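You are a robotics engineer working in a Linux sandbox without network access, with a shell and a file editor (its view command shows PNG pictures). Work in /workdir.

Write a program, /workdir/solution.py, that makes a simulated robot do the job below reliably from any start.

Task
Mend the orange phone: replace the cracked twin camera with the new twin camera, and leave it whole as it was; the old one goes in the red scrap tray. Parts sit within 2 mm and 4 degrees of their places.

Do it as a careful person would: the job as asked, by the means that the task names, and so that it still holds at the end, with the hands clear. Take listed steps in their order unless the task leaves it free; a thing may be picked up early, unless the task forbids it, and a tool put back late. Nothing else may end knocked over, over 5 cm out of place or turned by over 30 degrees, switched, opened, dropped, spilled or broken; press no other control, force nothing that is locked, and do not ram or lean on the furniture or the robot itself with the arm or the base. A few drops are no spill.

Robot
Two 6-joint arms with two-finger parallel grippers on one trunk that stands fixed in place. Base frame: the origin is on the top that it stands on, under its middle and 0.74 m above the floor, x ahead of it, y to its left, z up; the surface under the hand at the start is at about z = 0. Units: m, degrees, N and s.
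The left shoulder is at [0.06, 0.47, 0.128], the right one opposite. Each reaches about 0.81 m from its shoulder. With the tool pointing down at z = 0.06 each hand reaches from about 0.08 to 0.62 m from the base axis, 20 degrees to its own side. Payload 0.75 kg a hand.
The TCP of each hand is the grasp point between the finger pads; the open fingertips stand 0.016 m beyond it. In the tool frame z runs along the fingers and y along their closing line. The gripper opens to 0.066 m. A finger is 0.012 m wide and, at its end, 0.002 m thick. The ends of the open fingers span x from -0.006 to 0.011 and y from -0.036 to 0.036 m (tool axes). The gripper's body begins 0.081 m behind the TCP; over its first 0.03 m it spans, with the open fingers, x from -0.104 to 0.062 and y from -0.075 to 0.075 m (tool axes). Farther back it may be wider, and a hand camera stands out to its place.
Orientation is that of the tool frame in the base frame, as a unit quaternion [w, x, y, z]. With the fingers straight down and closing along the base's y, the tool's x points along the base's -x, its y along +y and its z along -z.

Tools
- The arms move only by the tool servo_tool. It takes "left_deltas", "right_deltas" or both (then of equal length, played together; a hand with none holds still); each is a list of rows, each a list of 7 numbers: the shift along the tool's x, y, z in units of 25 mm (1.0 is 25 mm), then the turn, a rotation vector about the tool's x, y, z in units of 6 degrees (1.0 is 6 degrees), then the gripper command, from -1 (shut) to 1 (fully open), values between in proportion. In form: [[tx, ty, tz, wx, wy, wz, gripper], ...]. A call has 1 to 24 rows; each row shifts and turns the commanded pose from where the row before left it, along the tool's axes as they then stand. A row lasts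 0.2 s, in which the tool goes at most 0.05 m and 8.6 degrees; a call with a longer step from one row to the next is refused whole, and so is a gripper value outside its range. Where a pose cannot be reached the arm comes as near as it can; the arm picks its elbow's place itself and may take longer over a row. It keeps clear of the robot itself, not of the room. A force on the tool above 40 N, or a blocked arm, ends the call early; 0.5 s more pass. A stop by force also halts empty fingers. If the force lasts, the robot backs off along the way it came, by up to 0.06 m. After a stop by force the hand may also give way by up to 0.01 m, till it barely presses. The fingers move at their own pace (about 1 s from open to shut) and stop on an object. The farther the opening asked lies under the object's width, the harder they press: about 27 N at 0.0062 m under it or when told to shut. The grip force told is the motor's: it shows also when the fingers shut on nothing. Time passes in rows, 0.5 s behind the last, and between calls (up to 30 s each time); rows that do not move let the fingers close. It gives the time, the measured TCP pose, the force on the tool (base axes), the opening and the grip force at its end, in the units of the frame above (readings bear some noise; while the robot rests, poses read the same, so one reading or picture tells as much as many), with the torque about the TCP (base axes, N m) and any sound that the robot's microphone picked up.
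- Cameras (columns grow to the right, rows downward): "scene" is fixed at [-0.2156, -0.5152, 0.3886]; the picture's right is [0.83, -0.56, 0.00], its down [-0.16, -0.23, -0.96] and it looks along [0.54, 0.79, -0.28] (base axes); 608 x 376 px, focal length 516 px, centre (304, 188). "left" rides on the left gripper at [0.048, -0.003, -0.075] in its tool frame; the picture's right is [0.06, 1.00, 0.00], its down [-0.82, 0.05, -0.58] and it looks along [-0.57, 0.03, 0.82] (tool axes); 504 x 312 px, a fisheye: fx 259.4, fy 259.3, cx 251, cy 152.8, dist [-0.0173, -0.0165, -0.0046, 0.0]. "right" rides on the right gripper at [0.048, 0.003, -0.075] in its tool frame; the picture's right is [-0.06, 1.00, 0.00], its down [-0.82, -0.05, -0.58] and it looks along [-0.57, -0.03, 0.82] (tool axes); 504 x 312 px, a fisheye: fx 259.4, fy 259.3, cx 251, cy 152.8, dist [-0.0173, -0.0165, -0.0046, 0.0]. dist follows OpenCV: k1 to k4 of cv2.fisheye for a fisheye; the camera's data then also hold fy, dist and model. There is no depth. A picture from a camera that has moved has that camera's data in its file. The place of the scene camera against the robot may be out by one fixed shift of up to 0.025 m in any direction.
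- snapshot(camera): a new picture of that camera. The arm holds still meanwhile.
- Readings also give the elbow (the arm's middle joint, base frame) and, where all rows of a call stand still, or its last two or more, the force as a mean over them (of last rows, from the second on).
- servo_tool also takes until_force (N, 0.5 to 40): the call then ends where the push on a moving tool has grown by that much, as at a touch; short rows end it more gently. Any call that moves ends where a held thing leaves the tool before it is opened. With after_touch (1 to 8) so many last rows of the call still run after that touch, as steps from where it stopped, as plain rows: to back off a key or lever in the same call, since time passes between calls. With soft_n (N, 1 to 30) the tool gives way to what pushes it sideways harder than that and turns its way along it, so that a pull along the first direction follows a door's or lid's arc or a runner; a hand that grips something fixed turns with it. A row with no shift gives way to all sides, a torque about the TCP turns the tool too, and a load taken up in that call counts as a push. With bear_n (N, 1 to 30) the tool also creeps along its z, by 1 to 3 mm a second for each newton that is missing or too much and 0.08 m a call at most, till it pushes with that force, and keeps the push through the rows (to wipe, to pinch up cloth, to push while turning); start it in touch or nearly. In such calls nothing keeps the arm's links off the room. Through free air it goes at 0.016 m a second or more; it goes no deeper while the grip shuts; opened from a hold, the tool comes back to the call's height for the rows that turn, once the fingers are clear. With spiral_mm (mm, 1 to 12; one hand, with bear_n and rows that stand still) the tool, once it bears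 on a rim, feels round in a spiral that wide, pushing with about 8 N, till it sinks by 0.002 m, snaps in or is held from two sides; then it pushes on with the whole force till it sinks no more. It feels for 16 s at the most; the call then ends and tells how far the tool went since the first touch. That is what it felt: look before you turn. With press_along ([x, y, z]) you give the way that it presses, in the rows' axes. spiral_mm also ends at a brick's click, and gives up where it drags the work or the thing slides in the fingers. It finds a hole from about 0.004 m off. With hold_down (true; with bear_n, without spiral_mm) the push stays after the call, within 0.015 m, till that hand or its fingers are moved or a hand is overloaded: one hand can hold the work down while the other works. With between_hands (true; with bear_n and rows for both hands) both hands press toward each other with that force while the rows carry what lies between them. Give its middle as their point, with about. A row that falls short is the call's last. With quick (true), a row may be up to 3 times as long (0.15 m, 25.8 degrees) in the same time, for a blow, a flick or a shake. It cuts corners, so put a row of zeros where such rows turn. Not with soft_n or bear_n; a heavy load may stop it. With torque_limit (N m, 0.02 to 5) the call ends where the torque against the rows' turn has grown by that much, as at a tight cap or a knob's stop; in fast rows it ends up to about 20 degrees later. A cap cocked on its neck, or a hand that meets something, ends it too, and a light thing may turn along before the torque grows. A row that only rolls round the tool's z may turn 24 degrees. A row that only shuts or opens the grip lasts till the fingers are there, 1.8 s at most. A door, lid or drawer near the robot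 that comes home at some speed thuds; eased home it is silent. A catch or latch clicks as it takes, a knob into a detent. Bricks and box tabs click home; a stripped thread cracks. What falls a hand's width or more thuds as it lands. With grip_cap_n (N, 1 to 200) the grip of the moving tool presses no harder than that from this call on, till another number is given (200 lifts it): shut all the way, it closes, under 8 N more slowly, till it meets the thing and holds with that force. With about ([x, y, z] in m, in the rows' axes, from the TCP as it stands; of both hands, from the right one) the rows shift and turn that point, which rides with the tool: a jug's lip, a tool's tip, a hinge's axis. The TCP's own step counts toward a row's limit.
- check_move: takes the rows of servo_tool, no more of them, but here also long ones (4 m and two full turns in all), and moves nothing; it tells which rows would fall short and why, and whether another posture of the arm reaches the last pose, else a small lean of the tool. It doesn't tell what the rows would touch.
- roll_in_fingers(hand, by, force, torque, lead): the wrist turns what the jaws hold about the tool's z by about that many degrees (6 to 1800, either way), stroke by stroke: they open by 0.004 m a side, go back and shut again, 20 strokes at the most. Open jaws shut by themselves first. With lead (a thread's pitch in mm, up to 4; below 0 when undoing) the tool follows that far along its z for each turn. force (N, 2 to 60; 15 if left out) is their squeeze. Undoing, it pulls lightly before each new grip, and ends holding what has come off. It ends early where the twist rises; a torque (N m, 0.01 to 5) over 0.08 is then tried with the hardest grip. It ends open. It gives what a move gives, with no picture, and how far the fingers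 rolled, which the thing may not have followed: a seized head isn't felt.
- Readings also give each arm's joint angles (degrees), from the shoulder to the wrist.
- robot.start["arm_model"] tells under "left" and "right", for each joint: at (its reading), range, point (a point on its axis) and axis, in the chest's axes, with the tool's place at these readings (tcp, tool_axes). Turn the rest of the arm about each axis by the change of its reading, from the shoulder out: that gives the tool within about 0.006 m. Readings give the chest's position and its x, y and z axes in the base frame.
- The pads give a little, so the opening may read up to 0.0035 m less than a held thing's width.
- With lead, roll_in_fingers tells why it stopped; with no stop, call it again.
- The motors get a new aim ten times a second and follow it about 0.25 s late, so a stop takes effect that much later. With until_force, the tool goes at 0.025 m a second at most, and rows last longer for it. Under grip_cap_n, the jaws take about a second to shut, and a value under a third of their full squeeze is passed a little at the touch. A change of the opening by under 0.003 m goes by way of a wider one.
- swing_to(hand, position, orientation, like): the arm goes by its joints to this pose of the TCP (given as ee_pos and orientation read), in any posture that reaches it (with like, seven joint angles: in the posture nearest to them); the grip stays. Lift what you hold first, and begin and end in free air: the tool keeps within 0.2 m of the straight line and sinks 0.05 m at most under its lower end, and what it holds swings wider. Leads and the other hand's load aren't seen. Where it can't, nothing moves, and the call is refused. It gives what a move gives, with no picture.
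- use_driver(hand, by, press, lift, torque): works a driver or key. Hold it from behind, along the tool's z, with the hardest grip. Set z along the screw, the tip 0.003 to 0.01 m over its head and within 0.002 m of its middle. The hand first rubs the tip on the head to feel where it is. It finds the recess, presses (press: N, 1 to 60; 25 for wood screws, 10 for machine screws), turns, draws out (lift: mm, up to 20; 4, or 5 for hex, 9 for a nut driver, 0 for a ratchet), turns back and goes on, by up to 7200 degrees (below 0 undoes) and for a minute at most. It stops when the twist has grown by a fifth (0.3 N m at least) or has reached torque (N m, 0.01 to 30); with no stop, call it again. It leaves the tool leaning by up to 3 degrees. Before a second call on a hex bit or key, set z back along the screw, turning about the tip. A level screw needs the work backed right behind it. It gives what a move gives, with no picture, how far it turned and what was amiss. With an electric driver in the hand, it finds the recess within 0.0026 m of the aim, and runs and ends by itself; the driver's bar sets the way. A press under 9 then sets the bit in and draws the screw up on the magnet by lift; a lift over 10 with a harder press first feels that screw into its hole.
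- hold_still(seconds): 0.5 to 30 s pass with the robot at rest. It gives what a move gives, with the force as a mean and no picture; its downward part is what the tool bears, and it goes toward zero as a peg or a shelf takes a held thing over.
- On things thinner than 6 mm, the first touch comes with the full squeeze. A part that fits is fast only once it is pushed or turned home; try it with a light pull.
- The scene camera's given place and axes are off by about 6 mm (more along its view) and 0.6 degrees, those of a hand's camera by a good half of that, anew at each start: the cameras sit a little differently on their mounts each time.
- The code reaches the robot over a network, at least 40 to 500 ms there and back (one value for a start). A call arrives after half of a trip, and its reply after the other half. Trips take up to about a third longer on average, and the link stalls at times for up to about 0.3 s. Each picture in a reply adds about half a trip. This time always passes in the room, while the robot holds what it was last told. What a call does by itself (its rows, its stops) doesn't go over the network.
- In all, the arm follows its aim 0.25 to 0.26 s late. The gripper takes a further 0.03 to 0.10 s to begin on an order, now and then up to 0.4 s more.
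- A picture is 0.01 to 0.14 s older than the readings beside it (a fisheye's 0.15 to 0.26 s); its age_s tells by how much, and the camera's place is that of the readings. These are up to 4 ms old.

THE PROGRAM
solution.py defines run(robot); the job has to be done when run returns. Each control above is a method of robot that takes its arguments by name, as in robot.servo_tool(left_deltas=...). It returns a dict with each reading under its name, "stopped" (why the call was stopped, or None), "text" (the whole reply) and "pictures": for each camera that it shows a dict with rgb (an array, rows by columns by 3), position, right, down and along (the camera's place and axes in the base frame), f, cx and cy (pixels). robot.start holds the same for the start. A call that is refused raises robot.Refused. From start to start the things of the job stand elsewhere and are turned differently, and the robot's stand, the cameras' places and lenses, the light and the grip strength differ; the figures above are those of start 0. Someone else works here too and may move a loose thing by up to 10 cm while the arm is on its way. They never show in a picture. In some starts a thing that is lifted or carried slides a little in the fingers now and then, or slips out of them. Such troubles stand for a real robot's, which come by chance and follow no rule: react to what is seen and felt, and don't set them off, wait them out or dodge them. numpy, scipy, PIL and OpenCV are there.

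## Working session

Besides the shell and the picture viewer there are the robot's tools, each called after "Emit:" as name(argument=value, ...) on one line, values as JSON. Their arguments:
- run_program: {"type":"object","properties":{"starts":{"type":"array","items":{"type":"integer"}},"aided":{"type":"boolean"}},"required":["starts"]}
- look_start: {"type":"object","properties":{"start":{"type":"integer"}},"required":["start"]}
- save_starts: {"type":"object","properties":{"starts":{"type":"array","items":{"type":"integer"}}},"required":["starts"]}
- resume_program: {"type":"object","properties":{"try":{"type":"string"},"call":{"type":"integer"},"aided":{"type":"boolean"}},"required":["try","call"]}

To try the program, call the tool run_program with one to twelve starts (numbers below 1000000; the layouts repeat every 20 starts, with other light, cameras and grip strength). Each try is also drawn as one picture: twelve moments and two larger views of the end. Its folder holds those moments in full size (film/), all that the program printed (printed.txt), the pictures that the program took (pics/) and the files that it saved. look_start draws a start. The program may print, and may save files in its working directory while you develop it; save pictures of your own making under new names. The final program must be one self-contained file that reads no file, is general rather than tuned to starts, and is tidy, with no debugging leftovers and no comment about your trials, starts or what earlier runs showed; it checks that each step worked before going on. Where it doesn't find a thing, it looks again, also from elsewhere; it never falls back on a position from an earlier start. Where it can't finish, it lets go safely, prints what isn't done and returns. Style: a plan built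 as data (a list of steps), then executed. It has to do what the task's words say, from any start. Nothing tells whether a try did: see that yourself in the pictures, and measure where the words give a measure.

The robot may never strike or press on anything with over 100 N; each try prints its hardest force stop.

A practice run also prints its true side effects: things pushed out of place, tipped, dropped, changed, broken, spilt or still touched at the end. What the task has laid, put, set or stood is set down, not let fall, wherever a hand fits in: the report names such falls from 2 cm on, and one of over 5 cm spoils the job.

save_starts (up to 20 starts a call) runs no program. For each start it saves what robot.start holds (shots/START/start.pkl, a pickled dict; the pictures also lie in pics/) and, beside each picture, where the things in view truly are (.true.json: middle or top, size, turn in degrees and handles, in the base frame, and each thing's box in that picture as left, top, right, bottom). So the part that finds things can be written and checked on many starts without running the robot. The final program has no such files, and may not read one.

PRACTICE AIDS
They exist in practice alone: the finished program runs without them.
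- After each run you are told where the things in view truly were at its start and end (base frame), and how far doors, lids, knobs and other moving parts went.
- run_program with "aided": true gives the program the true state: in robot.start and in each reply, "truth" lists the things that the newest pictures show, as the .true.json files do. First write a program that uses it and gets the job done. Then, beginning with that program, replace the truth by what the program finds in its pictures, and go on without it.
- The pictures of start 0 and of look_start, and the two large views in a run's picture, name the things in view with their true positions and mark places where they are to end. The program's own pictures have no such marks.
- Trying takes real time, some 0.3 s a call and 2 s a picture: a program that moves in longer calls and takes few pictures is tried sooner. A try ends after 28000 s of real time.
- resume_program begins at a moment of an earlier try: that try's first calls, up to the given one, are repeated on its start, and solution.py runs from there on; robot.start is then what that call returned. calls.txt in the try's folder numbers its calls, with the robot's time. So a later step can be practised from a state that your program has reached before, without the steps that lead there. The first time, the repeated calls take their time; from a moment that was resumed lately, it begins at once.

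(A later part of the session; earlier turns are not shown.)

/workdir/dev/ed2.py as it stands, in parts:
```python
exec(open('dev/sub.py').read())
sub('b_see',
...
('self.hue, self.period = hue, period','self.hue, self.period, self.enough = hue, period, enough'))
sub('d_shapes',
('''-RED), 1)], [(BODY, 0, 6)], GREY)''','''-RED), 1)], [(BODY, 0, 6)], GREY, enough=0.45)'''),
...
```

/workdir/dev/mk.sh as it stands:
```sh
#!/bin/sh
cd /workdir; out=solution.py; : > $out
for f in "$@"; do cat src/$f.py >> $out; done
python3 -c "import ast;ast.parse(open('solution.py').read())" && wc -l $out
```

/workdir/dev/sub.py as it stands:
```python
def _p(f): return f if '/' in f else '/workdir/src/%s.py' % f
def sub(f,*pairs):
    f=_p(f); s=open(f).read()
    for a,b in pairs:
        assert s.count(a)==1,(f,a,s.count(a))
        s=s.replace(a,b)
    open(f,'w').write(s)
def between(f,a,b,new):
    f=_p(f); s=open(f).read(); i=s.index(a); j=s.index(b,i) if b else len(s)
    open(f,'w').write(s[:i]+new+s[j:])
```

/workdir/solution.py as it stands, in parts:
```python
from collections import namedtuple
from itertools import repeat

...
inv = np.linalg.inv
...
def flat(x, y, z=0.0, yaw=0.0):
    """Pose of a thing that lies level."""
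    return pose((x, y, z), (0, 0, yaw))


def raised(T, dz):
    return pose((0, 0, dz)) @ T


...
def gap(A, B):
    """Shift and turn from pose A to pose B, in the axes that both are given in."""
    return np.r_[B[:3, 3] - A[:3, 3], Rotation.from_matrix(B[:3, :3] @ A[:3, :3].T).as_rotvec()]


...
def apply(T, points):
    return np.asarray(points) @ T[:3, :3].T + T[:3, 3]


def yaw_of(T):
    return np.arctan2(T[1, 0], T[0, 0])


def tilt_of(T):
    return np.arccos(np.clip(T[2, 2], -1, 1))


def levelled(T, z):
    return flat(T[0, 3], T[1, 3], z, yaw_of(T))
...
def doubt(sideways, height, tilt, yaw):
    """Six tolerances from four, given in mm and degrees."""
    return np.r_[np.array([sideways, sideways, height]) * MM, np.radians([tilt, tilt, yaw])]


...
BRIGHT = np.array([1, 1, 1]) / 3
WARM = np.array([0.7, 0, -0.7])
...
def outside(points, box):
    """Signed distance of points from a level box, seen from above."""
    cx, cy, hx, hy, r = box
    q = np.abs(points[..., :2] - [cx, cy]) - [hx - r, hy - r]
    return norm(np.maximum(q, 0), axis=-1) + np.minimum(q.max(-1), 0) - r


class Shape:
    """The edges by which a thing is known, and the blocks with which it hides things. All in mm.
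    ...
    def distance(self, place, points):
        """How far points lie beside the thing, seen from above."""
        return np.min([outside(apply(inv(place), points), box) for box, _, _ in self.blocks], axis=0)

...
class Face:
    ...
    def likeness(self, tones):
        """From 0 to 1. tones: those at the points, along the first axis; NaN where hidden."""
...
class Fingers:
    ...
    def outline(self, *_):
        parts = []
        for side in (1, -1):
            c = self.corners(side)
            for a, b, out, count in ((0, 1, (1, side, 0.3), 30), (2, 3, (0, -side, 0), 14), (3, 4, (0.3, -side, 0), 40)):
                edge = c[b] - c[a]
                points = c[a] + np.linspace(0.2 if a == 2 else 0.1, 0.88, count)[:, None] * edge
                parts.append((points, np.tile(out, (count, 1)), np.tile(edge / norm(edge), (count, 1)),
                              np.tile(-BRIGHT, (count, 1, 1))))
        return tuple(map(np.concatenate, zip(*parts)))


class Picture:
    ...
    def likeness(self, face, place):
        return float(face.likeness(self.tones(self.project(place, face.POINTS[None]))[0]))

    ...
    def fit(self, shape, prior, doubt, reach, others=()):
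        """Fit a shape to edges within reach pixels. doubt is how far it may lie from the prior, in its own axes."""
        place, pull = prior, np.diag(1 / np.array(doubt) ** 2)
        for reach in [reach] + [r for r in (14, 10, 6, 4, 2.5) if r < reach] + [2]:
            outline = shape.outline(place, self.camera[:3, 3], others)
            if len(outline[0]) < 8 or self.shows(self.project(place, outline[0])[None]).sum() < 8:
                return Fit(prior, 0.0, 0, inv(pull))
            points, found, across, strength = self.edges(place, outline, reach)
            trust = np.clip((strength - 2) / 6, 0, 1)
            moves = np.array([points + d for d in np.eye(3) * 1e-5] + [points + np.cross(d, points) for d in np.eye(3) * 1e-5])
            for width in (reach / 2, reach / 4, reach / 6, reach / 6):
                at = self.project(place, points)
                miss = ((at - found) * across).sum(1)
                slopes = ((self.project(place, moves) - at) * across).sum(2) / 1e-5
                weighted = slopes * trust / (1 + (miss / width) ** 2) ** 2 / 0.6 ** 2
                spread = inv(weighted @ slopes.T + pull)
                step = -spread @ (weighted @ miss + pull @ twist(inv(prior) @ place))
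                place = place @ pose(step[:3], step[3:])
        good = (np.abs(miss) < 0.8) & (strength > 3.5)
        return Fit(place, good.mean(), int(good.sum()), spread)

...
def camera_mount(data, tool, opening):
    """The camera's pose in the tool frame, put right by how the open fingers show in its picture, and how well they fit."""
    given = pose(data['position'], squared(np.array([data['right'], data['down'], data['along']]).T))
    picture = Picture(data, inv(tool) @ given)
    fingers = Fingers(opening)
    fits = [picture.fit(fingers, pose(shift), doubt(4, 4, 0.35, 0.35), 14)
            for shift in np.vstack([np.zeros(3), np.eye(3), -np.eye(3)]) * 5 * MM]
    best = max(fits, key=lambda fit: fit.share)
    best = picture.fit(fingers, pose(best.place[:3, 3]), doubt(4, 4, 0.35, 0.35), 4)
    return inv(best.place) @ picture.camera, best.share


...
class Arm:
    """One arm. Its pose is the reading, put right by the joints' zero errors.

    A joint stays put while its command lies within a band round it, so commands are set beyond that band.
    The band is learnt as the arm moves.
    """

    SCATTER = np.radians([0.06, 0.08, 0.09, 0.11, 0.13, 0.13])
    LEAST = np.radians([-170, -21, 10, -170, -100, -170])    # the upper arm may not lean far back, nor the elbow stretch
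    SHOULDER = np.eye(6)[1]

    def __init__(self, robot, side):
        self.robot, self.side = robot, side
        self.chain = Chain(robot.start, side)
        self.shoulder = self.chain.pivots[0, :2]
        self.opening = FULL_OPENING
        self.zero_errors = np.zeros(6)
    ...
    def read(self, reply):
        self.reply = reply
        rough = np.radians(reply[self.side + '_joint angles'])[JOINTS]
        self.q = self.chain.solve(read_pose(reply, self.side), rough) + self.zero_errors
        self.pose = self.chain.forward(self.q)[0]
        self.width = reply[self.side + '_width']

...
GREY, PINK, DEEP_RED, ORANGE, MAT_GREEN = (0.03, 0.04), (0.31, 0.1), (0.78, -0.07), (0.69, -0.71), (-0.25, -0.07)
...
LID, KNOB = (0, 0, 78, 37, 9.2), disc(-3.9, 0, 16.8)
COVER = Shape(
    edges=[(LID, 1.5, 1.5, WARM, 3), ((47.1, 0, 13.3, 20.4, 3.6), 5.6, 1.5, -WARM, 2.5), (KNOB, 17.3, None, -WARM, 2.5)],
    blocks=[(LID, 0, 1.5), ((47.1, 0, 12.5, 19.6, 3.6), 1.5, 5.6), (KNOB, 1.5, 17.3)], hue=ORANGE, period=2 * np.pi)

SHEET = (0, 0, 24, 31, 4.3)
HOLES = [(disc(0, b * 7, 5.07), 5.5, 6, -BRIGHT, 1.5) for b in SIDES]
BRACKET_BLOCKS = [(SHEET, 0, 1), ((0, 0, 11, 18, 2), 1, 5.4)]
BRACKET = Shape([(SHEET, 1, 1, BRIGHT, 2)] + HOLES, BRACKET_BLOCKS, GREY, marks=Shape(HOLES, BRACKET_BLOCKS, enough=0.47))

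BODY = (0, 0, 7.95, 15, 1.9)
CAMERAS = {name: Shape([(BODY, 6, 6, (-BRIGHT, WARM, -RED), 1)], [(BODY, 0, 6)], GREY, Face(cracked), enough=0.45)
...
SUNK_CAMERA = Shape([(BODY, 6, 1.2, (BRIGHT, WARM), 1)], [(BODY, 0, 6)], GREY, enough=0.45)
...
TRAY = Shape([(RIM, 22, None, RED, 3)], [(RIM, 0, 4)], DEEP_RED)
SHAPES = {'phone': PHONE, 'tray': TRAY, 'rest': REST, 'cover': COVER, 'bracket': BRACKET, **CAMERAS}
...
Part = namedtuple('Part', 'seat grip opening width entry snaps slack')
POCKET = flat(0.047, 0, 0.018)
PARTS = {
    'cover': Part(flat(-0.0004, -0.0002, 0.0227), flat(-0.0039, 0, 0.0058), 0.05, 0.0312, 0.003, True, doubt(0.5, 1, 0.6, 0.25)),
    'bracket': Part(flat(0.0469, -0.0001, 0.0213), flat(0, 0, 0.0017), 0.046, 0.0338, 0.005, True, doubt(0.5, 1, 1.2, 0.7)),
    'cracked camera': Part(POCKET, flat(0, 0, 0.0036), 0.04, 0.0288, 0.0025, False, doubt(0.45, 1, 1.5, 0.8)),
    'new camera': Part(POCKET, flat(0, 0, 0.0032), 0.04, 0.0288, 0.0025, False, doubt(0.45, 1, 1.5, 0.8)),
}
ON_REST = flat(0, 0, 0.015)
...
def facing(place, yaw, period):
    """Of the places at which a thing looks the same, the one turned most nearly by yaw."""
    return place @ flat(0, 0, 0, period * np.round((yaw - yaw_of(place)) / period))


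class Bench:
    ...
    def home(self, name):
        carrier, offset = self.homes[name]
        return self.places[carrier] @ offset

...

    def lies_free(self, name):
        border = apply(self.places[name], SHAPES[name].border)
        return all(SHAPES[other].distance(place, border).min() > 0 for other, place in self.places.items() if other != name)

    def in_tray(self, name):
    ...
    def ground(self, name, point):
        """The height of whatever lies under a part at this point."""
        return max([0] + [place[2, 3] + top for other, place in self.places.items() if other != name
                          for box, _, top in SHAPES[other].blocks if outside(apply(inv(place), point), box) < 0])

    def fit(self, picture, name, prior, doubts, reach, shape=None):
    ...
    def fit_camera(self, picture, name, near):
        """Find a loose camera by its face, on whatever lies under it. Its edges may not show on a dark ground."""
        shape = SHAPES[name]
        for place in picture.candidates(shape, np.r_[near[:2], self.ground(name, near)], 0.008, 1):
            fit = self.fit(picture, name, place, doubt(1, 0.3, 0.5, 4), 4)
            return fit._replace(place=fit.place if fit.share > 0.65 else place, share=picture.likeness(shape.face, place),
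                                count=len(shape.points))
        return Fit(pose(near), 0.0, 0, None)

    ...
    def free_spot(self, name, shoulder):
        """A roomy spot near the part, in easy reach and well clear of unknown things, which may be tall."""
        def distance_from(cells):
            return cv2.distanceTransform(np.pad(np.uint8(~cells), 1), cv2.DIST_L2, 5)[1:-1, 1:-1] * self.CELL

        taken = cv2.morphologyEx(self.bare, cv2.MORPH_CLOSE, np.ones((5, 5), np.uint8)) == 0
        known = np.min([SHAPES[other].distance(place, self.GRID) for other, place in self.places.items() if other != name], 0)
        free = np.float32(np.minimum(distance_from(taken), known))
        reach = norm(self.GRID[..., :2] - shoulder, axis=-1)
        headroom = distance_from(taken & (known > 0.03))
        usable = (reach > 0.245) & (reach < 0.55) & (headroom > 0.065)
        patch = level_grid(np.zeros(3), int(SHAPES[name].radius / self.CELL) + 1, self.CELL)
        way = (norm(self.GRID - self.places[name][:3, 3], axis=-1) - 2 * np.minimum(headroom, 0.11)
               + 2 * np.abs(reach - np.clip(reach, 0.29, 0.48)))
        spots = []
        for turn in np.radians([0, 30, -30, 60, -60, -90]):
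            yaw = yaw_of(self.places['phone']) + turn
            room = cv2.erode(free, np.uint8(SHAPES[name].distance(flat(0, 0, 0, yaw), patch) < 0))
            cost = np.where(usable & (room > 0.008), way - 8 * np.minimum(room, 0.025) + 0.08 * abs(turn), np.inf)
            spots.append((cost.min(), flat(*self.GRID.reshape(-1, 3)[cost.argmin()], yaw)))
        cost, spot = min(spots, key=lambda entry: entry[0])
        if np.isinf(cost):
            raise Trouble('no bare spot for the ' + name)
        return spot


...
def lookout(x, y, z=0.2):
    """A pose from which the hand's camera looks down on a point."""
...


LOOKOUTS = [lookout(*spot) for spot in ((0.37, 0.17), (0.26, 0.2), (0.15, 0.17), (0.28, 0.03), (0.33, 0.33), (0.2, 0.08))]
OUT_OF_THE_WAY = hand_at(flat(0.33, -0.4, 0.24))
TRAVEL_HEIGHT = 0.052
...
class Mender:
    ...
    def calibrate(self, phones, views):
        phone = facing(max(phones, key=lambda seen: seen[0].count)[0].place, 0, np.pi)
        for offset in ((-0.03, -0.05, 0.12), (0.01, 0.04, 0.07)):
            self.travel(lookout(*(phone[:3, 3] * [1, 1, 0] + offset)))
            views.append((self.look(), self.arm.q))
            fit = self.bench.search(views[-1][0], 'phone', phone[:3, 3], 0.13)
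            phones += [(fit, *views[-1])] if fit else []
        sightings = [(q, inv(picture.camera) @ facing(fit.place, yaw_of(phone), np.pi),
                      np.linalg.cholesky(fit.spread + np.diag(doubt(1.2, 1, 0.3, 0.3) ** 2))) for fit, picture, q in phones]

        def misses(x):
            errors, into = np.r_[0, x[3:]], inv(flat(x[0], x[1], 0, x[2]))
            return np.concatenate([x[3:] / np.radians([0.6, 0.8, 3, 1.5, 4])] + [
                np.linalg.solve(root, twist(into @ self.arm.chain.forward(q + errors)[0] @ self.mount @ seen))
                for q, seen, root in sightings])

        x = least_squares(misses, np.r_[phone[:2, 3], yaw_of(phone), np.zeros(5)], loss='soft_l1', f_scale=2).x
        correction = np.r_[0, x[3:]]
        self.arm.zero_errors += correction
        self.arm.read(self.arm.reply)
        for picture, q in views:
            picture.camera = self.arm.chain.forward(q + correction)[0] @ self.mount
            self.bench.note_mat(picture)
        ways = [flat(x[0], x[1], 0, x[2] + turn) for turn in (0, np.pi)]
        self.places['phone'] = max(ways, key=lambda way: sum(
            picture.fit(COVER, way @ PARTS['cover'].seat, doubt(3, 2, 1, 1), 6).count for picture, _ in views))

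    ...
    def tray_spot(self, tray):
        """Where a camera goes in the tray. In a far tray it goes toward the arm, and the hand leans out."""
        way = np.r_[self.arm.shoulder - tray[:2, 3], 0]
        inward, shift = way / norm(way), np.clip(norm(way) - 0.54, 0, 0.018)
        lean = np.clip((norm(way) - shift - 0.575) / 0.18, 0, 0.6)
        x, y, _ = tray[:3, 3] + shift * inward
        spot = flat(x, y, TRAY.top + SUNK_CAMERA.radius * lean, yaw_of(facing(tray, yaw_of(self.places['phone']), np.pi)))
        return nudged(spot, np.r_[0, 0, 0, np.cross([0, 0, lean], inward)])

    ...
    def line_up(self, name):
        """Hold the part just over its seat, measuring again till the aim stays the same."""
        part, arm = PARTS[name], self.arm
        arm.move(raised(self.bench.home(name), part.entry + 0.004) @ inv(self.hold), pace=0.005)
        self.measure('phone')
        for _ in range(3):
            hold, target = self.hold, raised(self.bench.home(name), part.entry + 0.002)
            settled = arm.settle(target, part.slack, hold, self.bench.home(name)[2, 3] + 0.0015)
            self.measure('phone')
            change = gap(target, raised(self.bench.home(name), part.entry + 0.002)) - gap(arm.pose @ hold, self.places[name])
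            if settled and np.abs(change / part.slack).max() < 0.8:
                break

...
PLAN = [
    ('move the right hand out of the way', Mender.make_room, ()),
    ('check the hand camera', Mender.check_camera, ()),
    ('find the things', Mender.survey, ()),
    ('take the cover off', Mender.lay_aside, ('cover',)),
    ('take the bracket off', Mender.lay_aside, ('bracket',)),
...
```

```bash
cd /workdir; python3 - <<'EOF'
exec(open('dev/sub.py').read())
sub('a_geom',
("from collections import namedtuple\n",'''"""Mend the orange phone: cover off, bracket off, cracked camera to the scrap tray, new camera in, all back on.

The left hand does the work. Its camera measures each thing by fitting the thing's outline to the picture, so
that the fingers are aimed by what is seen rather than by the joints' readings. PLAN, at the end, lists the steps.
Lengths are in metres and angles in radians unless said otherwise.
"""
from collections import namedtuple
'''),
("""def tilt_of(T):
    return np.arccos(np.clip(T[2, 2], -1, 1))


""",""))
sub('b_see',
("""            for a, b, out, count in ((0, 1, (1, side, 0.3), 30), (2, 3, (0, -side, 0), 14), (3, 4, (0.3, -side, 0), 40)):
                edge = c[b] - c[a]
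""","""            for a, out, count in ((0, (1, side, 0.3), 30), (2, (0, -side, 0), 14), (3, (0.3, -side, 0), 40)):
                edge = c[a + 1] - c[a]
"""),
("""            moves = np.array([points + d for d in np.eye(3) * 1e-5] + [points + np.cross(d, points) for d in np.eye(3) * 1e-5])
""","""            moves = points + 1e-5 * np.array([np.tile(axis, (len(points), 1)) for axis in np.eye(3)]
                                             + [np.cross(axis, points) for axis in np.eye(3)])
"""),
('''"""The camera's pose in the tool frame, put right by how the open fingers show in its picture, and how well they fit."""''',
 '''"""The camera's pose in the tool frame, put right by how the open fingers show, and how well they fit."""'''))
sub('c_arm',
("-100, -170])    # the upper arm may not lean far back, nor the elbow stretch","-100, -170])    # the upper arm may not lean far back, nor stretch out"))
sub('d_shapes',
("""    edges=[(LID, 1.5, 1.5, WARM, 3), ((47.1, 0, 13.3, 20.4, 3.6), 5.6, 1.5, -WARM, 2.5), (KNOB, 17.3, None, -WARM, 2.5)],
""","""    edges=[(LID, 1.5, 1.5, WARM, 3), ((47.1, 0, 13.3, 20.4, 3.6), 5.6, 1.5, -WARM, 2.5),
           (KNOB, 17.3, None, -WARM, 2.5)],
"""),
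("""BRACKET = Shape([(SHEET, 1, 1, BRIGHT, 2)] + HOLES, BRACKET_BLOCKS, GREY, marks=Shape(HOLES, BRACKET_BLOCKS, enough=0.47))
""","""BRACKET = Shape([(SHEET, 1, 1, BRIGHT, 2)] + HOLES, BRACKET_BLOCKS, GREY,
                marks=Shape(HOLES, BRACKET_BLOCKS, enough=0.47))
"""))
sub('e_job',
("""    'cover': Part(flat(-0.0004, -0.0002, 0.0227), flat(-0.0039, 0, 0.0058), 0.05, 0.0312, 0.003, True, doubt(0.5, 1, 0.6, 0.25)),
    'bracket': Part(flat(0.0469, -0.0001, 0.0213), flat(0, 0, 0.0017), 0.046, 0.0338, 0.005, True, doubt(0.5, 1, 1.2, 0.7)),
    'cracked camera': Part(POCKET, flat(0, 0, 0.0036), 0.04, 0.0288, 0.0025, False, doubt(0.45, 1, 1.5, 0.8)),
    'new camera': Part(POCKET, flat(0, 0, 0.0032), 0.04, 0.0288, 0.0025, False, doubt(0.45, 1, 1.5, 0.8)),
""","""    'cover': Part(seat=flat(-0.0004, -0.0002, 0.0227), grip=flat(-0.0039, 0, 0.0058),
                  opening=0.05, width=0.0312, entry=0.003, snaps=True, slack=doubt(0.5, 1, 0.6, 0.25)),
    'bracket': Part(seat=flat(0.0469, -0.0001, 0.0213), grip=flat(0, 0, 0.0017),
                    opening=0.046, width=0.0338, entry=0.005, snaps=True, slack=doubt(0.5, 1, 1.2, 0.7)),
    'cracked camera': Part(seat=POCKET, grip=flat(0, 0, 0.0036),
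                           opening=0.04, width=0.0288, entry=0.0025, snaps=False, slack=doubt(0.45, 1, 1.5, 0.8)),
    'new camera': Part(seat=POCKET, grip=flat(0, 0, 0.0032),
                       opening=0.04, width=0.0288, entry=0.0025, snaps=False, slack=doubt(0.45, 1, 1.5, 0.8)),
"""),
("""    def lies_free(self, name):
        border = apply(self.places[name], SHAPES[name].border)
        return all(SHAPES[other].distance(place, border).min() > 0 for other, place in self.places.items() if other != name)
""","""    def others(self, name):
        return [(SHAPES[other], place) for other, place in self.places.items() if other != name]

    def lies_free(self, name):
        border = apply(self.places[name], SHAPES[name].border)
        return all(shape.distance(place, border).min() > 0 for shape, place in self.others(name))
"""),
("""        return max([0] + [place[2, 3] + top for other, place in self.places.items() if other != name
                          for box, _, top in SHAPES[other].blocks if outside(apply(inv(place), point), box) < 0])
""","""        return max([0] + [place[2, 3] + top for shape, place in self.others(name)
                          for box, _, top in shape.blocks if outside(apply(inv(place), point), box) < 0])
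"""),
("""            return fit._replace(place=fit.place if fit.share > 0.65 else place, share=picture.likeness(shape.face, place),
                                count=len(shape.points))
""","""            return fit._replace(place=fit.place if fit.share > 0.65 else place,
                                share=picture.likeness(shape.face, place), count=len(shape.points))
"""),
("""np.min([SHAPES[other].distance(place, self.GRID) for other, place in self.places.items() if other != name], 0)""",
 """np.min([shape.distance(place, self.GRID) for shape, place in self.others(name)], axis=0)"""),
("""LOOKOUTS = [lookout(*spot) for spot in ((0.37, 0.17), (0.26, 0.2), (0.15, 0.17), (0.28, 0.03), (0.33, 0.33), (0.2, 0.08))]
""","""LOOKOUTS = [lookout(x, y) for x, y in
            ((0.37, 0.17), (0.26, 0.2), (0.15, 0.17), (0.28, 0.03), (0.33, 0.33), (0.2, 0.08))]
"""),
("""                      np.linalg.cholesky(fit.spread + np.diag(doubt(1.2, 1, 0.3, 0.3) ** 2))) for fit, picture, q in phones]
""","""                      np.linalg.cholesky(fit.spread + np.diag(doubt(1.2, 1, 0.3, 0.3) ** 2)))
                     for fit, picture, q in phones]
"""),
("""        spot = flat(x, y, TRAY.top + SUNK_CAMERA.radius * lean, yaw_of(facing(tray, yaw_of(self.places['phone']), np.pi)))
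""","""        yaw = yaw_of(facing(tray, yaw_of(self.places['phone']), np.pi))
        spot = flat(x, y, TRAY.top + SUNK_CAMERA.radius * lean, yaw)
"""),
("""            change = gap(target, raised(self.bench.home(name), part.entry + 0.002)) - gap(arm.pose @ hold, self.places[name])
""","""            slid = gap(arm.pose @ hold, self.places[name])
            change = gap(target, raised(self.bench.home(name), part.entry + 0.002)) - slid
"""))
EOF
dev/mk.sh a_geom b_see c_arm d_shapes e_job; awk 'length>120 {print NR": "$0}' solution.py; dev/mk.sh a_geom b_see c_arm d_shapes e_job x_log
```

```text
1181 solution.py
1276 solution.py
```

Emit:
run_program(starts=[61], aided=true)

```text
start 61: the program ran to its end; ended at 210 s after 153 calls; force stops 0; side effects: none; picture: runs/026_start61/film.png
truly, at the start (base frame, m): new twin camera middle [0.18, 0.142, 0.019], turned -86.0 degrees; orange phone cover middle [0.35, 0.1, 0.031], turned -90.0 degrees; cracked twin camera middle [0.397, 0.1, 0.022], turned -90.0 degrees; scrap top [0.31, -0.055, 0.004], turned -90.0 degrees; red scrap tray middle [0.31, -0.055, 0.011], turned -90.0 degrees; camera leaflet middle [0.554, 0.094, 0.133], turned -93.0 degrees; camera rest middle [0.18, 0.142, 0.008], turned -86.0 degrees; rubber keypad middle [0.27, -0.288, 0.017], turned -90.0 degrees; front shell middle [0.395, -0.288, 0.019], turned -90.0 degrees; front parts board middle [0.35, -0.335, 0.008], turned -90.0 degrees; small display middle [0.27, -0.382, 0.017], turned -90.0 degrees; logic board middle [0.395, -0.382, 0.017], turned -90.0 degrees
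truly, at the end (base frame, m): new twin camera middle [0.397, 0.1, 0.022], turned -90.0 degrees; camera bracket middle [0.397, 0.1, 0.024], turned -90.0 degrees; orange phone cover middle [0.35, 0.1, 0.031], turned -90.0 degrees; cracked twin camera middle [0.302, -0.038, 0.008], turned -90.0 degrees; scrap top [0.31, -0.055, 0.004], turned -90.0 degrees; camera rest middle [0.18, 0.142, 0.008], turned -86.0 degrees; small display middle [0.27, -0.382, 0.017], turned -90.0 degrees; logic board middle [0.395, -0.382, 0.017], turned -90.0 degrees; front parts board middle [0.35, -0.335, 0.008], turned -90.0 degrees; rubber keypad middle [0.27, -0.288, 0.017], turned -90.0 degrees; front shell middle [0.395, -0.288, 0.019], turned -90.0 degrees; camera leaflet middle [0.554, 0.094, 0.133], turned -93.0 degrees; red scrap tray middle [0.31, -0.055, 0.011], turned -90.0 degrees; keypad phone leaflet middle [0.609, -0.52, 0.133], turned -90.0 degrees; slim battery middle [0.27, -0.647, 0.018], turned -90.0 degrees; rear parts board middle [0.35, -0.705, 0.008], turned -90.0 degrees
pics 51 calls 101 time 209.7
```

Emit:
run_program(starts=[62,63,64,65,66,67,68,69,70,71,72,73], aided=true)

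```text
start 62: the program ran to its end; ended at 333 s after 197 calls; force stops 0; side effects: none; picture: runs/027_start62/film.png
truly, at the start (base frame, m): new twin camera middle [0.374, 0.226, 0.019], turned -118.0 degrees; orange phone cover middle [0.35, 0.1, 0.031], turned -90.0 degrees; cracked twin camera middle [0.397, 0.1, 0.022], turned -90.0 degrees; scrap top [0.31, -0.055, 0.004], turned -90.0 degrees; red scrap tray middle [0.31, -0.055, 0.011], turned -90.0 degrees; camera rest middle [0.374, 0.226, 0.008], turned -118.0 degrees; camera leaflet middle [0.596, 0.084, 0.133], turned -97.0 degrees; front shell middle [0.395, -0.288, 0.019], turned -90.0 degrees; rubber keypad middle [0.27, -0.288, 0.017], turned -90.0 degrees; front parts board middle [0.35, -0.335, 0.008], turned -90.0 degrees; logic board middle [0.395, -0.382, 0.017], turned -90.0 degrees; small display middle [0.27, -0.382, 0.017], turned -90.0 degrees
truly, at the end (base frame, m): new twin camera middle [0.397, 0.1, 0.022], turned -91.0 degrees; camera bracket middle [0.397, 0.1, 0.024], turned -90.0 degrees; orange phone cover middle [0.35, 0.1, 0.031], turned -90.0 degrees; cracked twin camera middle [0.303, -0.039, 0.008], turned -90.0 degrees; scrap top [0.31, -0.055, 0.004], turned -90.0 degrees; camera rest middle [0.374, 0.226, 0.008], turned -118.0 degrees; small display middle [0.27, -0.382, 0.017], turned -90.0 degrees; logic board middle [0.395, -0.382, 0.017], turned -90.0 degrees; front parts board middle [0.35, -0.335, 0.008], turned -90.0 degrees; rubber keypad middle [0.27, -0.288, 0.017], turned -90.0 degrees; front shell middle [0.395, -0.288, 0.019], turned -90.0 degrees; red scrap tray middle [0.31, -0.055, 0.011], turned -90.0 degrees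; keypad phone leaflet middle [0.609, -0.52, 0.133], turned -90.0 degrees; slim battery middle [0.27, -0.647, 0.018], turned -90.0 degrees; camera leaflet middle [0.596, 0.084, 0.133], turned -97.0 degrees; rear parts board middle [0.35, -0.705, 0.008], turned -90.0 degrees
pics 65 calls 131 time 332.3

start 63: the program ran to its end; ended at 245 s after 168 calls; force stops 0; side effects: none; picture: runs/027_start63/film.png
truly, at the start (base frame, m): new twin camera middle [0.167, 0.175, 0.019], turned -54.0 degrees; orange phone cover middle [0.35, 0.1, 0.031], turned -90.0 degrees; cracked twin camera middle [0.397, 0.1, 0.022], turned -90.0 degrees; scrap top [0.31, -0.055, 0.004], turned -90.0 degrees; red scrap tray middle [0.31, -0.055, 0.011], turned -90.0 degrees; camera rest middle [0.167, 0.175, 0.008], turned -54.0 degrees; rubber keypad middle [0.27, -0.288, 0.017], turned -90.0 degrees; camera leaflet middle [0.61, 0.093, 0.133], turned -92.0 degrees; front shell middle [0.395, -0.288, 0.019], turned -90.0 degrees; front parts board middle [0.35, -0.335, 0.008], turned -90.0 degrees; small display middle [0.27, -0.382, 0.017], turned -90.0 degrees; logic board middle [0.395, -0.382, 0.017], turned -90.0 degrees
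truly, at the end (base frame, m): new twin camera middle [0.397, 0.1, 0.022], turned -90.0 degrees; camera bracket middle [0.397, 0.1, 0.024], turned -90.0 degrees; orange phone cover middle [0.35, 0.1, 0.031], turned -90.0 degrees; cracked twin camera middle [0.303, -0.039, 0.008], turned -90.0 degrees; scrap top [0.31, -0.055, 0.004], turned -90.0 degrees; camera rest middle [0.167, 0.175, 0.008], turned -54.0 degrees; small display middle [0.27, -0.382, 0.017], turned -90.0 degrees; logic board middle [0.395, -0.382, 0.017], turned -90.0 degrees; front parts board middle [0.35, -0.335, 0.008], turned -90.0 degrees; rubber keypad middle [0.27, -0.288, 0.017], turned -90.0 degrees; front shell middle [0.395, -0.288, 0.019], turned -90.0 degrees; red scrap tray middle [0.31, -0.055, 0.011], turned -90.0 degrees; keypad phone leaflet middle [0.609, -0.52, 0.133], turned -90.0 degrees; slim battery middle [0.27, -0.647, 0.018], turned -90.0 degrees; camera leaflet middle [0.61, 0.093, 0.133], turned -92.0 degrees; rear parts board middle [0.35, -0.705, 0.008], turned -90.0 degrees
pics 53 calls 114 time 244.9

start 64: the program ran to its end; ended at 314 s after 184 calls; force stops 0; side effects: none; picture: runs/027_start64/film.png
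truly, at the start (base frame, m): new twin camera middle [0.398, 0.281, 0.019], turned -72.0 degrees; orange phone cover middle [0.35, 0.1, 0.031], turned -90.0 degrees; cracked twin camera middle [0.397, 0.1, 0.022], turned -90.0 degrees; scrap top [0.31, -0.055, 0.004], turned -90.0 degrees; red scrap tray middle [0.31, -0.055, 0.011], turned -90.0 degrees; camera rest middle [0.398, 0.281, 0.008], turned -72.0 degrees; camera leaflet middle [0.597, 0.087, 0.133], turned -84.0 degrees; front shell middle [0.395, -0.288, 0.019], turned -90.0 degrees; rubber keypad middle [0.27, -0.288, 0.017], turned -90.0 degrees; front parts board middle [0.35, -0.335, 0.008], turned -90.0 degrees; logic board middle [0.395, -0.382, 0.017], turned -90.0 degrees; small display middle [0.27, -0.382, 0.017], turned -90.0 degrees
truly, at the end (base frame, m): new twin camera middle [0.397, 0.1, 0.022], turned -90.0 degrees; camera bracket middle [0.397, 0.1, 0.024], turned -90.0 degrees; orange phone cover middle [0.35, 0.1, 0.031], turned -90.0 degrees; cracked twin camera middle [0.302, -0.039, 0.008], turned -91.0 degrees; scrap top [0.31, -0.055, 0.004], turned -90.0 degrees; small display middle [0.27, -0.382, 0.017], turned -90.0 degrees; logic board middle [0.395, -0.382, 0.017], turned -90.0 degrees; camera rest middle [0.398, 0.281, 0.008], turned -72.0 degrees; front parts board middle [0.35, -0.335, 0.008], turned -90.0 degrees; rubber keypad middle [0.27, -0.288, 0.017], turned -90.0 degrees; front shell middle [0.395, -0.288, 0.019], turned -90.0 degrees; red scrap tray middle [0.31, -0.055, 0.011], turned -90.0 degrees; keypad phone leaflet middle [0.609, -0.52, 0.133], turned -90.0 degrees; slim battery middle [0.27, -0.647, 0.018], turned -90.0 degrees; camera leaflet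 middle [0.597, 0.087, 0.133], turned -84.0 degrees; rear parts board middle [0.35, -0.705, 0.008], turned -90.0 degrees
pics 57 calls 126 time 313.6

start 65: the program ran to its end; ended at 330 s after 216 calls; force stops 0; side effects: none; picture: runs/027_start65/film.png
truly, at the start (base frame, m): new twin camera middle [0.369, 0.282, 0.019], turned -71.0 degrees; orange phone cover middle [0.35, 0.1, 0.031], turned -90.0 degrees; cracked twin camera middle [0.397, 0.1, 0.022], turned -90.0 degrees; scrap top [0.31, -0.055, 0.004], turned -90.0 degrees; red scrap tray middle [0.31, -0.055, 0.011], turned -90.0 degrees; camera rest middle [0.369, 0.282, 0.008], turned -71.0 degrees; front shell middle [0.395, -0.288, 0.019], turned -90.0 degrees; rubber keypad middle [0.27, -0.288, 0.017], turned -90.0 degrees; camera leaflet middle [0.572, 0.196, 0.133], turned -83.0 degrees; front parts board middle [0.35, -0.335, 0.008], turned -90.0 degrees; logic board middle [0.395, -0.382, 0.017], turned -90.0 degrees; small display middle [0.27, -0.382, 0.017], turned -90.0 degrees
truly, at the end (base frame, m): new twin camera middle [0.397, 0.1, 0.022], turned -90.0 degrees; camera bracket middle [0.397, 0.1, 0.024], turned -90.0 degrees; orange phone cover middle [0.35, 0.1, 0.031], turned -90.0 degrees; cracked twin camera middle [0.301, -0.04, 0.008], turned -90.0 degrees; scrap top [0.31, -0.055, 0.004], turned -90.0 degrees; camera rest middle [0.369, 0.282, 0.008], turned -71.0 degrees; small display middle [0.27, -0.382, 0.017], turned -90.0 degrees; logic board middle [0.395, -0.382, 0.017], turned -90.0 degrees; front parts board middle [0.35, -0.335, 0.008], turned -90.0 degrees; rubber keypad middle [0.27, -0.288, 0.017], turned -90.0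 degrees; front shell middle [0.395, -0.288, 0.019], turned -90.0 degrees; camera leaflet middle [0.572, 0.196, 0.133], turned -83.0 degrees; red scrap tray middle [0.31, -0.055, 0.011], turned -90.0 degrees; keypad phone leaflet middle [0.609, -0.52, 0.133], turned -90.0 degrees; slim battery middle [0.27, -0.647, 0.018], turned -90.0 degrees; rear parts board middle [0.35, -0.705, 0.008], turned -90.0 degrees
pics 64 calls 151 time 329.9

start 66: the program ran to its end; ended at 188 s after 154 calls; force stops 0; side effects: none; picture: runs/027_start66/film.png
truly, at the start (base frame, m): new twin camera middle [0.401, 0.312, 0.019], turned -77.0 degrees; orange phone cover middle [0.35, 0.2, 0.031], turned -90.0 degrees; cracked twin camera middle [0.397, 0.2, 0.022], turned -90.0 degrees; scrap top [0.31, 0.045, 0.004], turned -90.0 degrees; slim battery middle [0.27, -0.547, 0.018], turned -90.0 degrees; keypad phone leaflet middle [0.609, -0.42, 0.133], turned -90.0 degrees; rear parts board middle [0.35, -0.605, 0.008], turned -90.0 degrees; logic board middle [0.395, -0.282, 0.017], turned -90.0 degrees; camera rest middle [0.401, 0.312, 0.008], turned -77.0 degrees; small display middle [0.27, -0.282, 0.017], turned -90.0 degrees; front parts board middle [0.35, -0.235, 0.008], turned -90.0 degrees; front shell middle [0.395, -0.188, 0.019], turned -90.0 degrees; rubber keypad middle [0.27, -0.188, 0.017], turned -90.0 degrees; camera leaflet middle [0.588, 0.191, 0.133], turned -90.0 degrees
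truly, at the end (base frame, m): new twin camera middle [0.397, 0.2, 0.022], turned -90.0 degrees; camera bracket middle [0.397, 0.2, 0.024], turned -90.0 degrees; orange phone cover middle [0.35, 0.2, 0.031], turned -90.0 degrees; cracked twin camera middle [0.311, 0.046, 0.008], turned -90.0 degrees; scrap top [0.31, 0.045, 0.004], turned -90.0 degrees; red scrap tray middle [0.31, 0.045, 0.011], turned -90.0 degrees; camera rest middle [0.401, 0.312, 0.008], turned -77.0 degrees; small display middle [0.27, -0.282, 0.017], turned -90.0 degrees; logic board middle [0.395, -0.282, 0.017], turned -90.0 degrees; slim battery middle [0.27, -0.547, 0.018], turned -90.0 degrees; front parts board middle [0.35, -0.235, 0.008], turned -90.0 degrees; keypad phone leaflet middle [0.609, -0.42, 0.133], turned -90.0 degrees; rubber keypad middle [0.27, -0.188, 0.017], turned -90.0 degrees; front shell middle [0.395, -0.188, 0.019], turned -90.0 degrees; rear parts board middle [0.35, -0.605, 0.008], turned -90.0 degrees; camera leaflet middle [0.588, 0.191, 0.133], turned -90.0 degrees
pics 52 calls 101 time 187.9

start 67: the program ran to its end; ended at 271 s after 162 calls; force stops 0; side effects: none; picture: runs/027_start67/film.png
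truly, at the start (base frame, m): new twin camera middle [0.192, 0.28, 0.019], turned -109.0 degrees; camera bracket middle [0.297, 0.1, 0.024], turned -90.0 degrees; orange phone cover middle [0.25, 0.1, 0.031], turned -90.0 degrees; cracked twin camera middle [0.297, 0.1, 0.022], turned -90.0 degrees; scrap top [0.21, -0.055, 0.004], turned -90.0 degrees; keypad phone leaflet middle [0.509, -0.52, 0.133], turned -90.0 degrees; logic board middle [0.295, -0.382, 0.017], turned -90.0 degrees; camera leaflet middle [0.508, 0.179, 0.133], turned -92.0 degrees; front shell middle [0.295, -0.288, 0.019], turned -90.0 degrees; front parts board middle [0.25, -0.335, 0.008], turned -90.0 degrees; camera rest middle [0.192, 0.28, 0.008], turned -109.0 degrees; rear parts board middle [0.25, -0.705, 0.008], turned -90.0 degrees; rubber keypad middle [0.17, -0.288, 0.017], turned -90.0 degrees
truly, at the end (base frame, m): new twin camera middle [0.297, 0.1, 0.022], turned -90.0 degrees; camera bracket middle [0.297, 0.1, 0.024], turned -90.0 degrees; orange phone cover middle [0.25, 0.1, 0.031], turned -90.0 degrees; cracked twin camera middle [0.207, -0.043, 0.008], turned -90.0 degrees; scrap top [0.21, -0.055, 0.004], turned -90.0 degrees; camera rest middle [0.192, 0.28, 0.008], turned -109.0 degrees; logic board middle [0.295, -0.382, 0.017], turned -90.0 degrees; camera leaflet middle [0.508, 0.179, 0.133], turned -92.0 degrees; front shell middle [0.295, -0.288, 0.019], turned -90.0 degrees; front parts board middle [0.25, -0.335, 0.008], turned -90.0 degrees; keypad phone leaflet middle [0.509, -0.52, 0.133], turned -90.0 degrees; small display middle [0.17, -0.382, 0.017], turned -90.0 degrees; rubber keypad middle [0.17, -0.288, 0.017], turned -90.0 degrees; red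 scrap tray middle [0.21, -0.055, 0.011], turned -90.0 degrees; slim battery middle [0.17, -0.647, 0.018], turned -90.0 degrees; rear parts board middle [0.25, -0.705, 0.008], turned -90.0 degrees
pics 52 calls 109 time 271.2

start 68: the program ran to its end; ended at 218 s after 166 calls; force stops 0; side effects: none; picture: runs/027_start68/film.png
truly, at the start (base frame, m): new twin camera middle [0.28, 0.216, 0.019], turned -115.0 degrees; orange phone cover middle [0.35, 0.1, 0.031], turned -90.0 degrees; cracked twin camera middle [0.397, 0.1, 0.022], turned -90.0 degrees; scrap top [0.31, -0.055, 0.004], turned -90.0 degrees; red scrap tray middle [0.31, -0.055, 0.011], turned -90.0 degrees; camera rest middle [0.28, 0.216, 0.008], turned -115.0 degrees; rubber keypad middle [0.27, -0.288, 0.017], turned -90.0 degrees; front shell middle [0.395, -0.288, 0.019], turned -90.0 degrees; camera leaflet middle [0.596, 0.125, 0.133], turned -86.0 degrees; front parts board middle [0.35, -0.335, 0.008], turned -90.0 degrees; small display middle [0.27, -0.382, 0.017], turned -90.0 degrees; logic board middle [0.395, -0.382, 0.017], turned -90.0 degrees
truly, at the end (base frame, m): new twin camera middle [0.397, 0.1, 0.022], turned -90.0 degrees; camera bracket middle [0.397, 0.1, 0.024], turned -90.0 degrees; orange phone cover middle [0.35, 0.1, 0.031], turned -90.0 degrees; cracked twin camera middle [0.303, -0.04, 0.008], turned -90.0 degrees; scrap top [0.31, -0.055, 0.004], turned -90.0 degrees; camera rest middle [0.28, 0.216, 0.008], turned -115.0 degrees; small display middle [0.27, -0.382, 0.017], turned -90.0 degrees; logic board middle [0.395, -0.382, 0.017], turned -90.0 degrees; front parts board middle [0.35, -0.335, 0.008], turned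 -90.0 degrees; rubber keypad middle [0.27, -0.288, 0.017], turned -90.0 degrees; front shell middle [0.395, -0.288, 0.019], turned -90.0 degrees; red scrap tray middle [0.31, -0.055, 0.011], turned -90.0 degrees; keypad phone leaflet middle [0.609, -0.52, 0.133], turned -90.0 degrees; slim battery middle [0.27, -0.647, 0.018], turned -90.0 degrees; camera leaflet middle [0.596, 0.125, 0.133], turned -86.0 degrees; rear parts board middle [0.35, -0.705, 0.008], turned -90.0 degrees
[21] put the cracked camera in the scrap tray: the fingers read 33.9 mm on the cracked camera
pics 57 calls 108 time 218.1

start 69: the program ran to its end; ended at 244 s after 164 calls; force stops 0; side effects: none; picture: runs/027_start69/film.png
truly, at the start (base frame, m): new twin camera middle [0.175, 0.178, 0.019], turned -81.0 degrees; orange phone cover middle [0.35, 0.1, 0.031], turned -90.0 degrees; cracked twin camera middle [0.397, 0.1, 0.022], turned -90.0 degrees; scrap top [0.31, -0.055, 0.004], turned -90.0 degrees; red scrap tray middle [0.31, -0.055, 0.011], turned -90.0 degrees; camera leaflet middle [0.574, 0.197, 0.133], turned -89.0 degrees; rubber keypad middle [0.27, -0.288, 0.017], turned -90.0 degrees; camera rest middle [0.175, 0.178, 0.008], turned -81.0 degrees; front shell middle [0.395, -0.288, 0.019], turned -90.0 degrees; front parts board middle [0.35, -0.335, 0.008], turned -90.0 degrees; small display middle [0.27, -0.382, 0.017], turned -90.0 degrees; logic board middle [0.395, -0.382, 0.017], turned -90.0 degrees
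truly, at the end (base frame, m): new twin camera middle [0.397, 0.1, 0.022], turned -90.0 degrees; camera bracket middle [0.397, 0.1, 0.024], turned -90.0 degrees; orange phone cover middle [0.35, 0.1, 0.031], turned -90.0 degrees; cracked twin camera middle [0.303, -0.037, 0.008], turned -90.0 degrees; scrap top [0.31, -0.055, 0.004], turned -90.0 degrees; camera rest middle [0.175, 0.178, 0.008], turned -81.0 degrees; small display middle [0.27, -0.382, 0.017], turned -90.0 degrees; logic board middle [0.395, -0.382, 0.017], turned -90.0 degrees; front parts board middle [0.35, -0.335, 0.008], turned -90.0 degrees; rubber keypad middle [0.27, -0.288, 0.017], turned -90.0 degrees; front shell middle [0.395, -0.288, 0.019], turned -90.0 degrees; camera leaflet middle [0.574, 0.197, 0.133], turned -89.0 degrees; red scrap tray middle [0.31, -0.055, 0.011], turned -90.0 degrees; keypad phone leaflet middle [0.609, -0.52, 0.133], turned -90.0 degrees; slim battery middle [0.27, -0.647, 0.018], turned -90.0 degrees; rear parts board middle [0.35, -0.705, 0.008], turned -90.0 degrees
pics 51 calls 112 time 244.0

start 70: the program ran to its end; ended at 229 s after 155 calls; force stops 0; side effects: none; picture: runs/027_start70/film.png
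truly, at the start (base frame, m): new twin camera middle [0.097, 0.201, 0.019], turned -121.0 degrees; camera bracket middle [0.297, 0.15, 0.024], turned -90.0 degrees; orange phone cover middle [0.25, 0.15, 0.031], turned -90.0 degrees; cracked twin camera middle [0.297, 0.15, 0.022], turned -90.0 degrees; scrap top [0.21, -0.005, 0.004], turned -90.0 degrees; keypad phone leaflet middle [0.509, -0.47, 0.133], turned -90.0 degrees; logic board middle [0.295, -0.332, 0.017], turned -90.0 degrees; front parts board middle [0.25, -0.285, 0.008], turned -90.0 degrees; rear parts board middle [0.25, -0.655, 0.008], turned -90.0 degrees; front shell middle [0.295, -0.238, 0.019], turned -90.0 degrees; slim battery middle [0.17, -0.597, 0.018], turned -90.0 degrees; small display middle [0.17, -0.332, 0.017], turned -90.0 degrees; rubber keypad middle [0.17, -0.238, 0.017], turned -90.0 degrees; camera leaflet middle [0.482, 0.162, 0.133], turned -78.0 degrees
truly, at the end (base frame, m): new twin camera middle [0.297, 0.15, 0.022], turned -90.0 degrees; camera bracket middle [0.297, 0.15, 0.024], turned -90.0 degrees; orange phone cover middle [0.25, 0.15, 0.031], turned -90.0 degrees; cracked twin camera middle [0.21, -0.005, 0.008], turned -90.0 degrees; scrap top [0.21, -0.005, 0.004], turned -90.0 degrees; camera leaflet middle [0.482, 0.162, 0.133], turned -78.0 degrees; keypad phone leaflet middle [0.509, -0.47, 0.133], turned -90.0 degrees; logic board middle [0.295, -0.332, 0.017], turned -90.0 degrees; camera rest middle [0.097, 0.201, 0.008], turned -121.0 degrees; front parts board middle [0.25, -0.285, 0.008], turned -90.0 degrees; red scrap tray middle [0.21, -0.005, 0.011], turned -90.0 degrees; front shell middle [0.295, -0.238, 0.019], turned -90.0 degrees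; small display middle [0.17, -0.332, 0.017], turned -90.0 degrees; rubber keypad middle [0.17, -0.238, 0.017], turned -90.0 degrees; slim battery middle [0.17, -0.597, 0.018], turned -90.0 degrees; rear parts board middle [0.25, -0.655, 0.008], turned -90.0 degrees
pics 51 calls 103 time 228.7

start 71: the program ran to its end; ended at 223 s after 173 calls; force stops 0; side effects: none; picture: runs/027_start71/film.png
truly, at the start (base frame, m): new twin camera middle [0.17, 0.119, 0.019], turned -64.0 degrees; camera bracket middle [0.397, 0.1, 0.024], turned -90.0 degrees; orange phone cover middle [0.35, 0.1, 0.031], turned -90.0 degrees; cracked twin camera middle [0.397, 0.1, 0.022], turned -90.0 degrees; scrap top [0.31, -0.055, 0.004], turned -90.0 degrees; red scrap tray middle [0.31, -0.055, 0.011], turned -90.0 degrees; camera leaflet middle [0.594, 0.208, 0.133], turned -82.0 degrees; front shell middle [0.395, -0.288, 0.019], turned -90.0 degrees; rubber keypad middle [0.27, -0.288, 0.017], turned -90.0 degrees; camera rest middle [0.17, 0.119, 0.008], turned -64.0 degrees; front parts board middle [0.35, -0.335, 0.008], turned -90.0 degrees; logic board middle [0.395, -0.382, 0.017], turned -90.0 degrees; small display middle [0.27, -0.382, 0.017], turned -90.0 degrees
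truly, at the end (base frame, m): new twin camera middle [0.397, 0.1, 0.022], turned -90.0 degrees; camera bracket middle [0.397, 0.1, 0.024], turned -90.0 degrees; orange phone cover middle [0.35, 0.1, 0.031], turned -90.0 degrees; cracked twin camera middle [0.303, -0.038, 0.008], turned -90.0 degrees; scrap top [0.31, -0.055, 0.004], turned -90.0 degrees; camera rest middle [0.171, 0.119, 0.008], turned -64.0 degrees; small display middle [0.27, -0.382, 0.017], turned -90.0 degrees; logic board middle [0.395, -0.382, 0.017], turned -90.0 degrees; front parts board middle [0.35, -0.335, 0.008], turned -90.0 degrees; rubber keypad middle [0.27, -0.288, 0.017], turned -90.0 degrees; front shell middle [0.395, -0.288, 0.019], turned -90.0 degrees; red scrap tray middle [0.31, -0.055, 0.011], turned -90.0 degrees; keypad phone leaflet middle [0.609, -0.52, 0.133], turned -90.0 degrees; camera leaflet middle [0.594, 0.208, 0.133], turned -82.0 degrees; slim battery middle [0.27, -0.647, 0.018], turned -90.0 degrees; rear parts board middle [0.35, -0.705, 0.008], turned -90.0 degrees
pics 54 calls 118 time 222.7

start 72: the program ran to its end; ended at 260 s after 160 calls; force stops 0; side effects: none; picture: runs/027_start72/film.png
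truly, at the start (base frame, m): new twin camera middle [0.288, 0.256, 0.019], turned -92.0 degrees; orange phone cover middle [0.3, 0.1, 0.031], turned -90.0 degrees; cracked twin camera middle [0.347, 0.1, 0.022], turned -90.0 degrees; scrap top [0.26, -0.055, 0.004], turned -90.0 degrees; red scrap tray middle [0.26, -0.055, 0.011], turned -90.0 degrees; camera leaflet middle [0.496, 0.037, 0.133], turned -88.0 degrees; camera rest middle [0.288, 0.256, 0.008], turned -92.0 degrees; front shell middle [0.345, -0.288, 0.019], turned -90.0 degrees; rubber keypad middle [0.22, -0.288, 0.017], turned -90.0 degrees; front parts board middle [0.3, -0.335, 0.008], turned -90.0 degrees; logic board middle [0.345, -0.382, 0.017], turned -90.0 degrees; small display middle [0.22, -0.382, 0.017], turned -90.0 degrees
truly, at the end (base frame, m): new twin camera middle [0.347, 0.1, 0.022], turned -90.0 degrees; camera bracket middle [0.347, 0.1, 0.024], turned -90.0 degrees; orange phone cover middle [0.3, 0.1, 0.031], turned -90.0 degrees; cracked twin camera middle [0.254, -0.04, 0.008], turned -90.0 degrees; scrap top [0.26, -0.058, 0.004], turned -90.0 degrees; camera rest middle [0.288, 0.256, 0.008], turned -92.0 degrees; logic board middle [0.345, -0.382, 0.017], turned -90.0 degrees; front parts board middle [0.3, -0.335, 0.008], turned -90.0 degrees; small display middle [0.22, -0.382, 0.017], turned -90.0 degrees; front shell middle [0.345, -0.288, 0.019], turned -90.0 degrees; rubber keypad middle [0.22, -0.288, 0.017], turned -90.0 degrees; keypad phone leaflet middle [0.559, -0.52, 0.133], turned -90.0 degrees; camera leaflet middle [0.496, 0.037, 0.133], turned -88.0 degrees; red scrap tray middle [0.26, -0.058, 0.011], turned -90.0 degrees; slim battery middle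 [0.22, -0.647, 0.018], turned -90.0 degrees; rear parts board middle [0.3, -0.705, 0.008], turned -90.0 degrees
pics 53 calls 106 time 259.3

start 73: the program ran to its end; ended at 238 s after 197 calls; force stops 0; side effects: none; picture: runs/027_start73/film.png
truly, at the start (base frame, m): new twin camera middle [0.19, 0.145, 0.019], turned -91.0 degrees; orange phone cover middle [0.35, 0.1, 0.031], turned -90.0 degrees; cracked twin camera middle [0.397, 0.1, 0.022], turned -90.0 degrees; scrap top [0.31, -0.055, 0.004], turned -90.0 degrees; red scrap tray middle [0.31, -0.055, 0.011], turned -90.0 degrees; camera rest middle [0.19, 0.145, 0.008], turned -91.0 degrees; rubber keypad middle [0.27, -0.288, 0.017], turned -90.0 degrees; front shell middle [0.395, -0.288, 0.019], turned -90.0 degrees; camera leaflet middle [0.598, 0.034, 0.133], turned -86.0 degrees; front parts board middle [0.35, -0.335, 0.008], turned -90.0 degrees; small display middle [0.27, -0.382, 0.017], turned -90.0 degrees; logic board middle [0.395, -0.382, 0.017], turned -90.0 degrees
truly, at the end (base frame, m): new twin camera middle [0.397, 0.1, 0.022], turned -90.0 degrees; camera bracket middle [0.397, 0.1, 0.024], turned -90.0 degrees; orange phone cover middle [0.35, 0.1, 0.031], turned -90.0 degrees; cracked twin camera middle [0.303, -0.039, 0.008], turned -90.0 degrees; scrap top [0.31, -0.055, 0.004], turned -90.0 degrees; camera rest middle [0.19, 0.145, 0.008], turned -91.0 degrees; small display middle [0.27, -0.382, 0.017], turned -90.0 degrees; logic board middle [0.395, -0.382, 0.017], turned -90.0 degrees; front parts board middle [0.35, -0.335, 0.008], turned -90.0 degrees; rubber keypad middle [0.27, -0.288, 0.017], turned -90.0 degrees; front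 shell middle [0.395, -0.288, 0.019], turned -90.0 degrees; red scrap tray middle [0.31, -0.055, 0.011], turned -90.0 degrees; keypad phone leaflet middle [0.609, -0.52, 0.133], turned -90.0 degrees; slim battery middle [0.27, -0.647, 0.018], turned -90.0 degrees; camera leaflet middle [0.598, 0.034, 0.133], turned -86.0 degrees; rear parts board middle [0.35, -0.705, 0.008], turned -90.0 degrees
pics 57 calls 139 time 237.7
```

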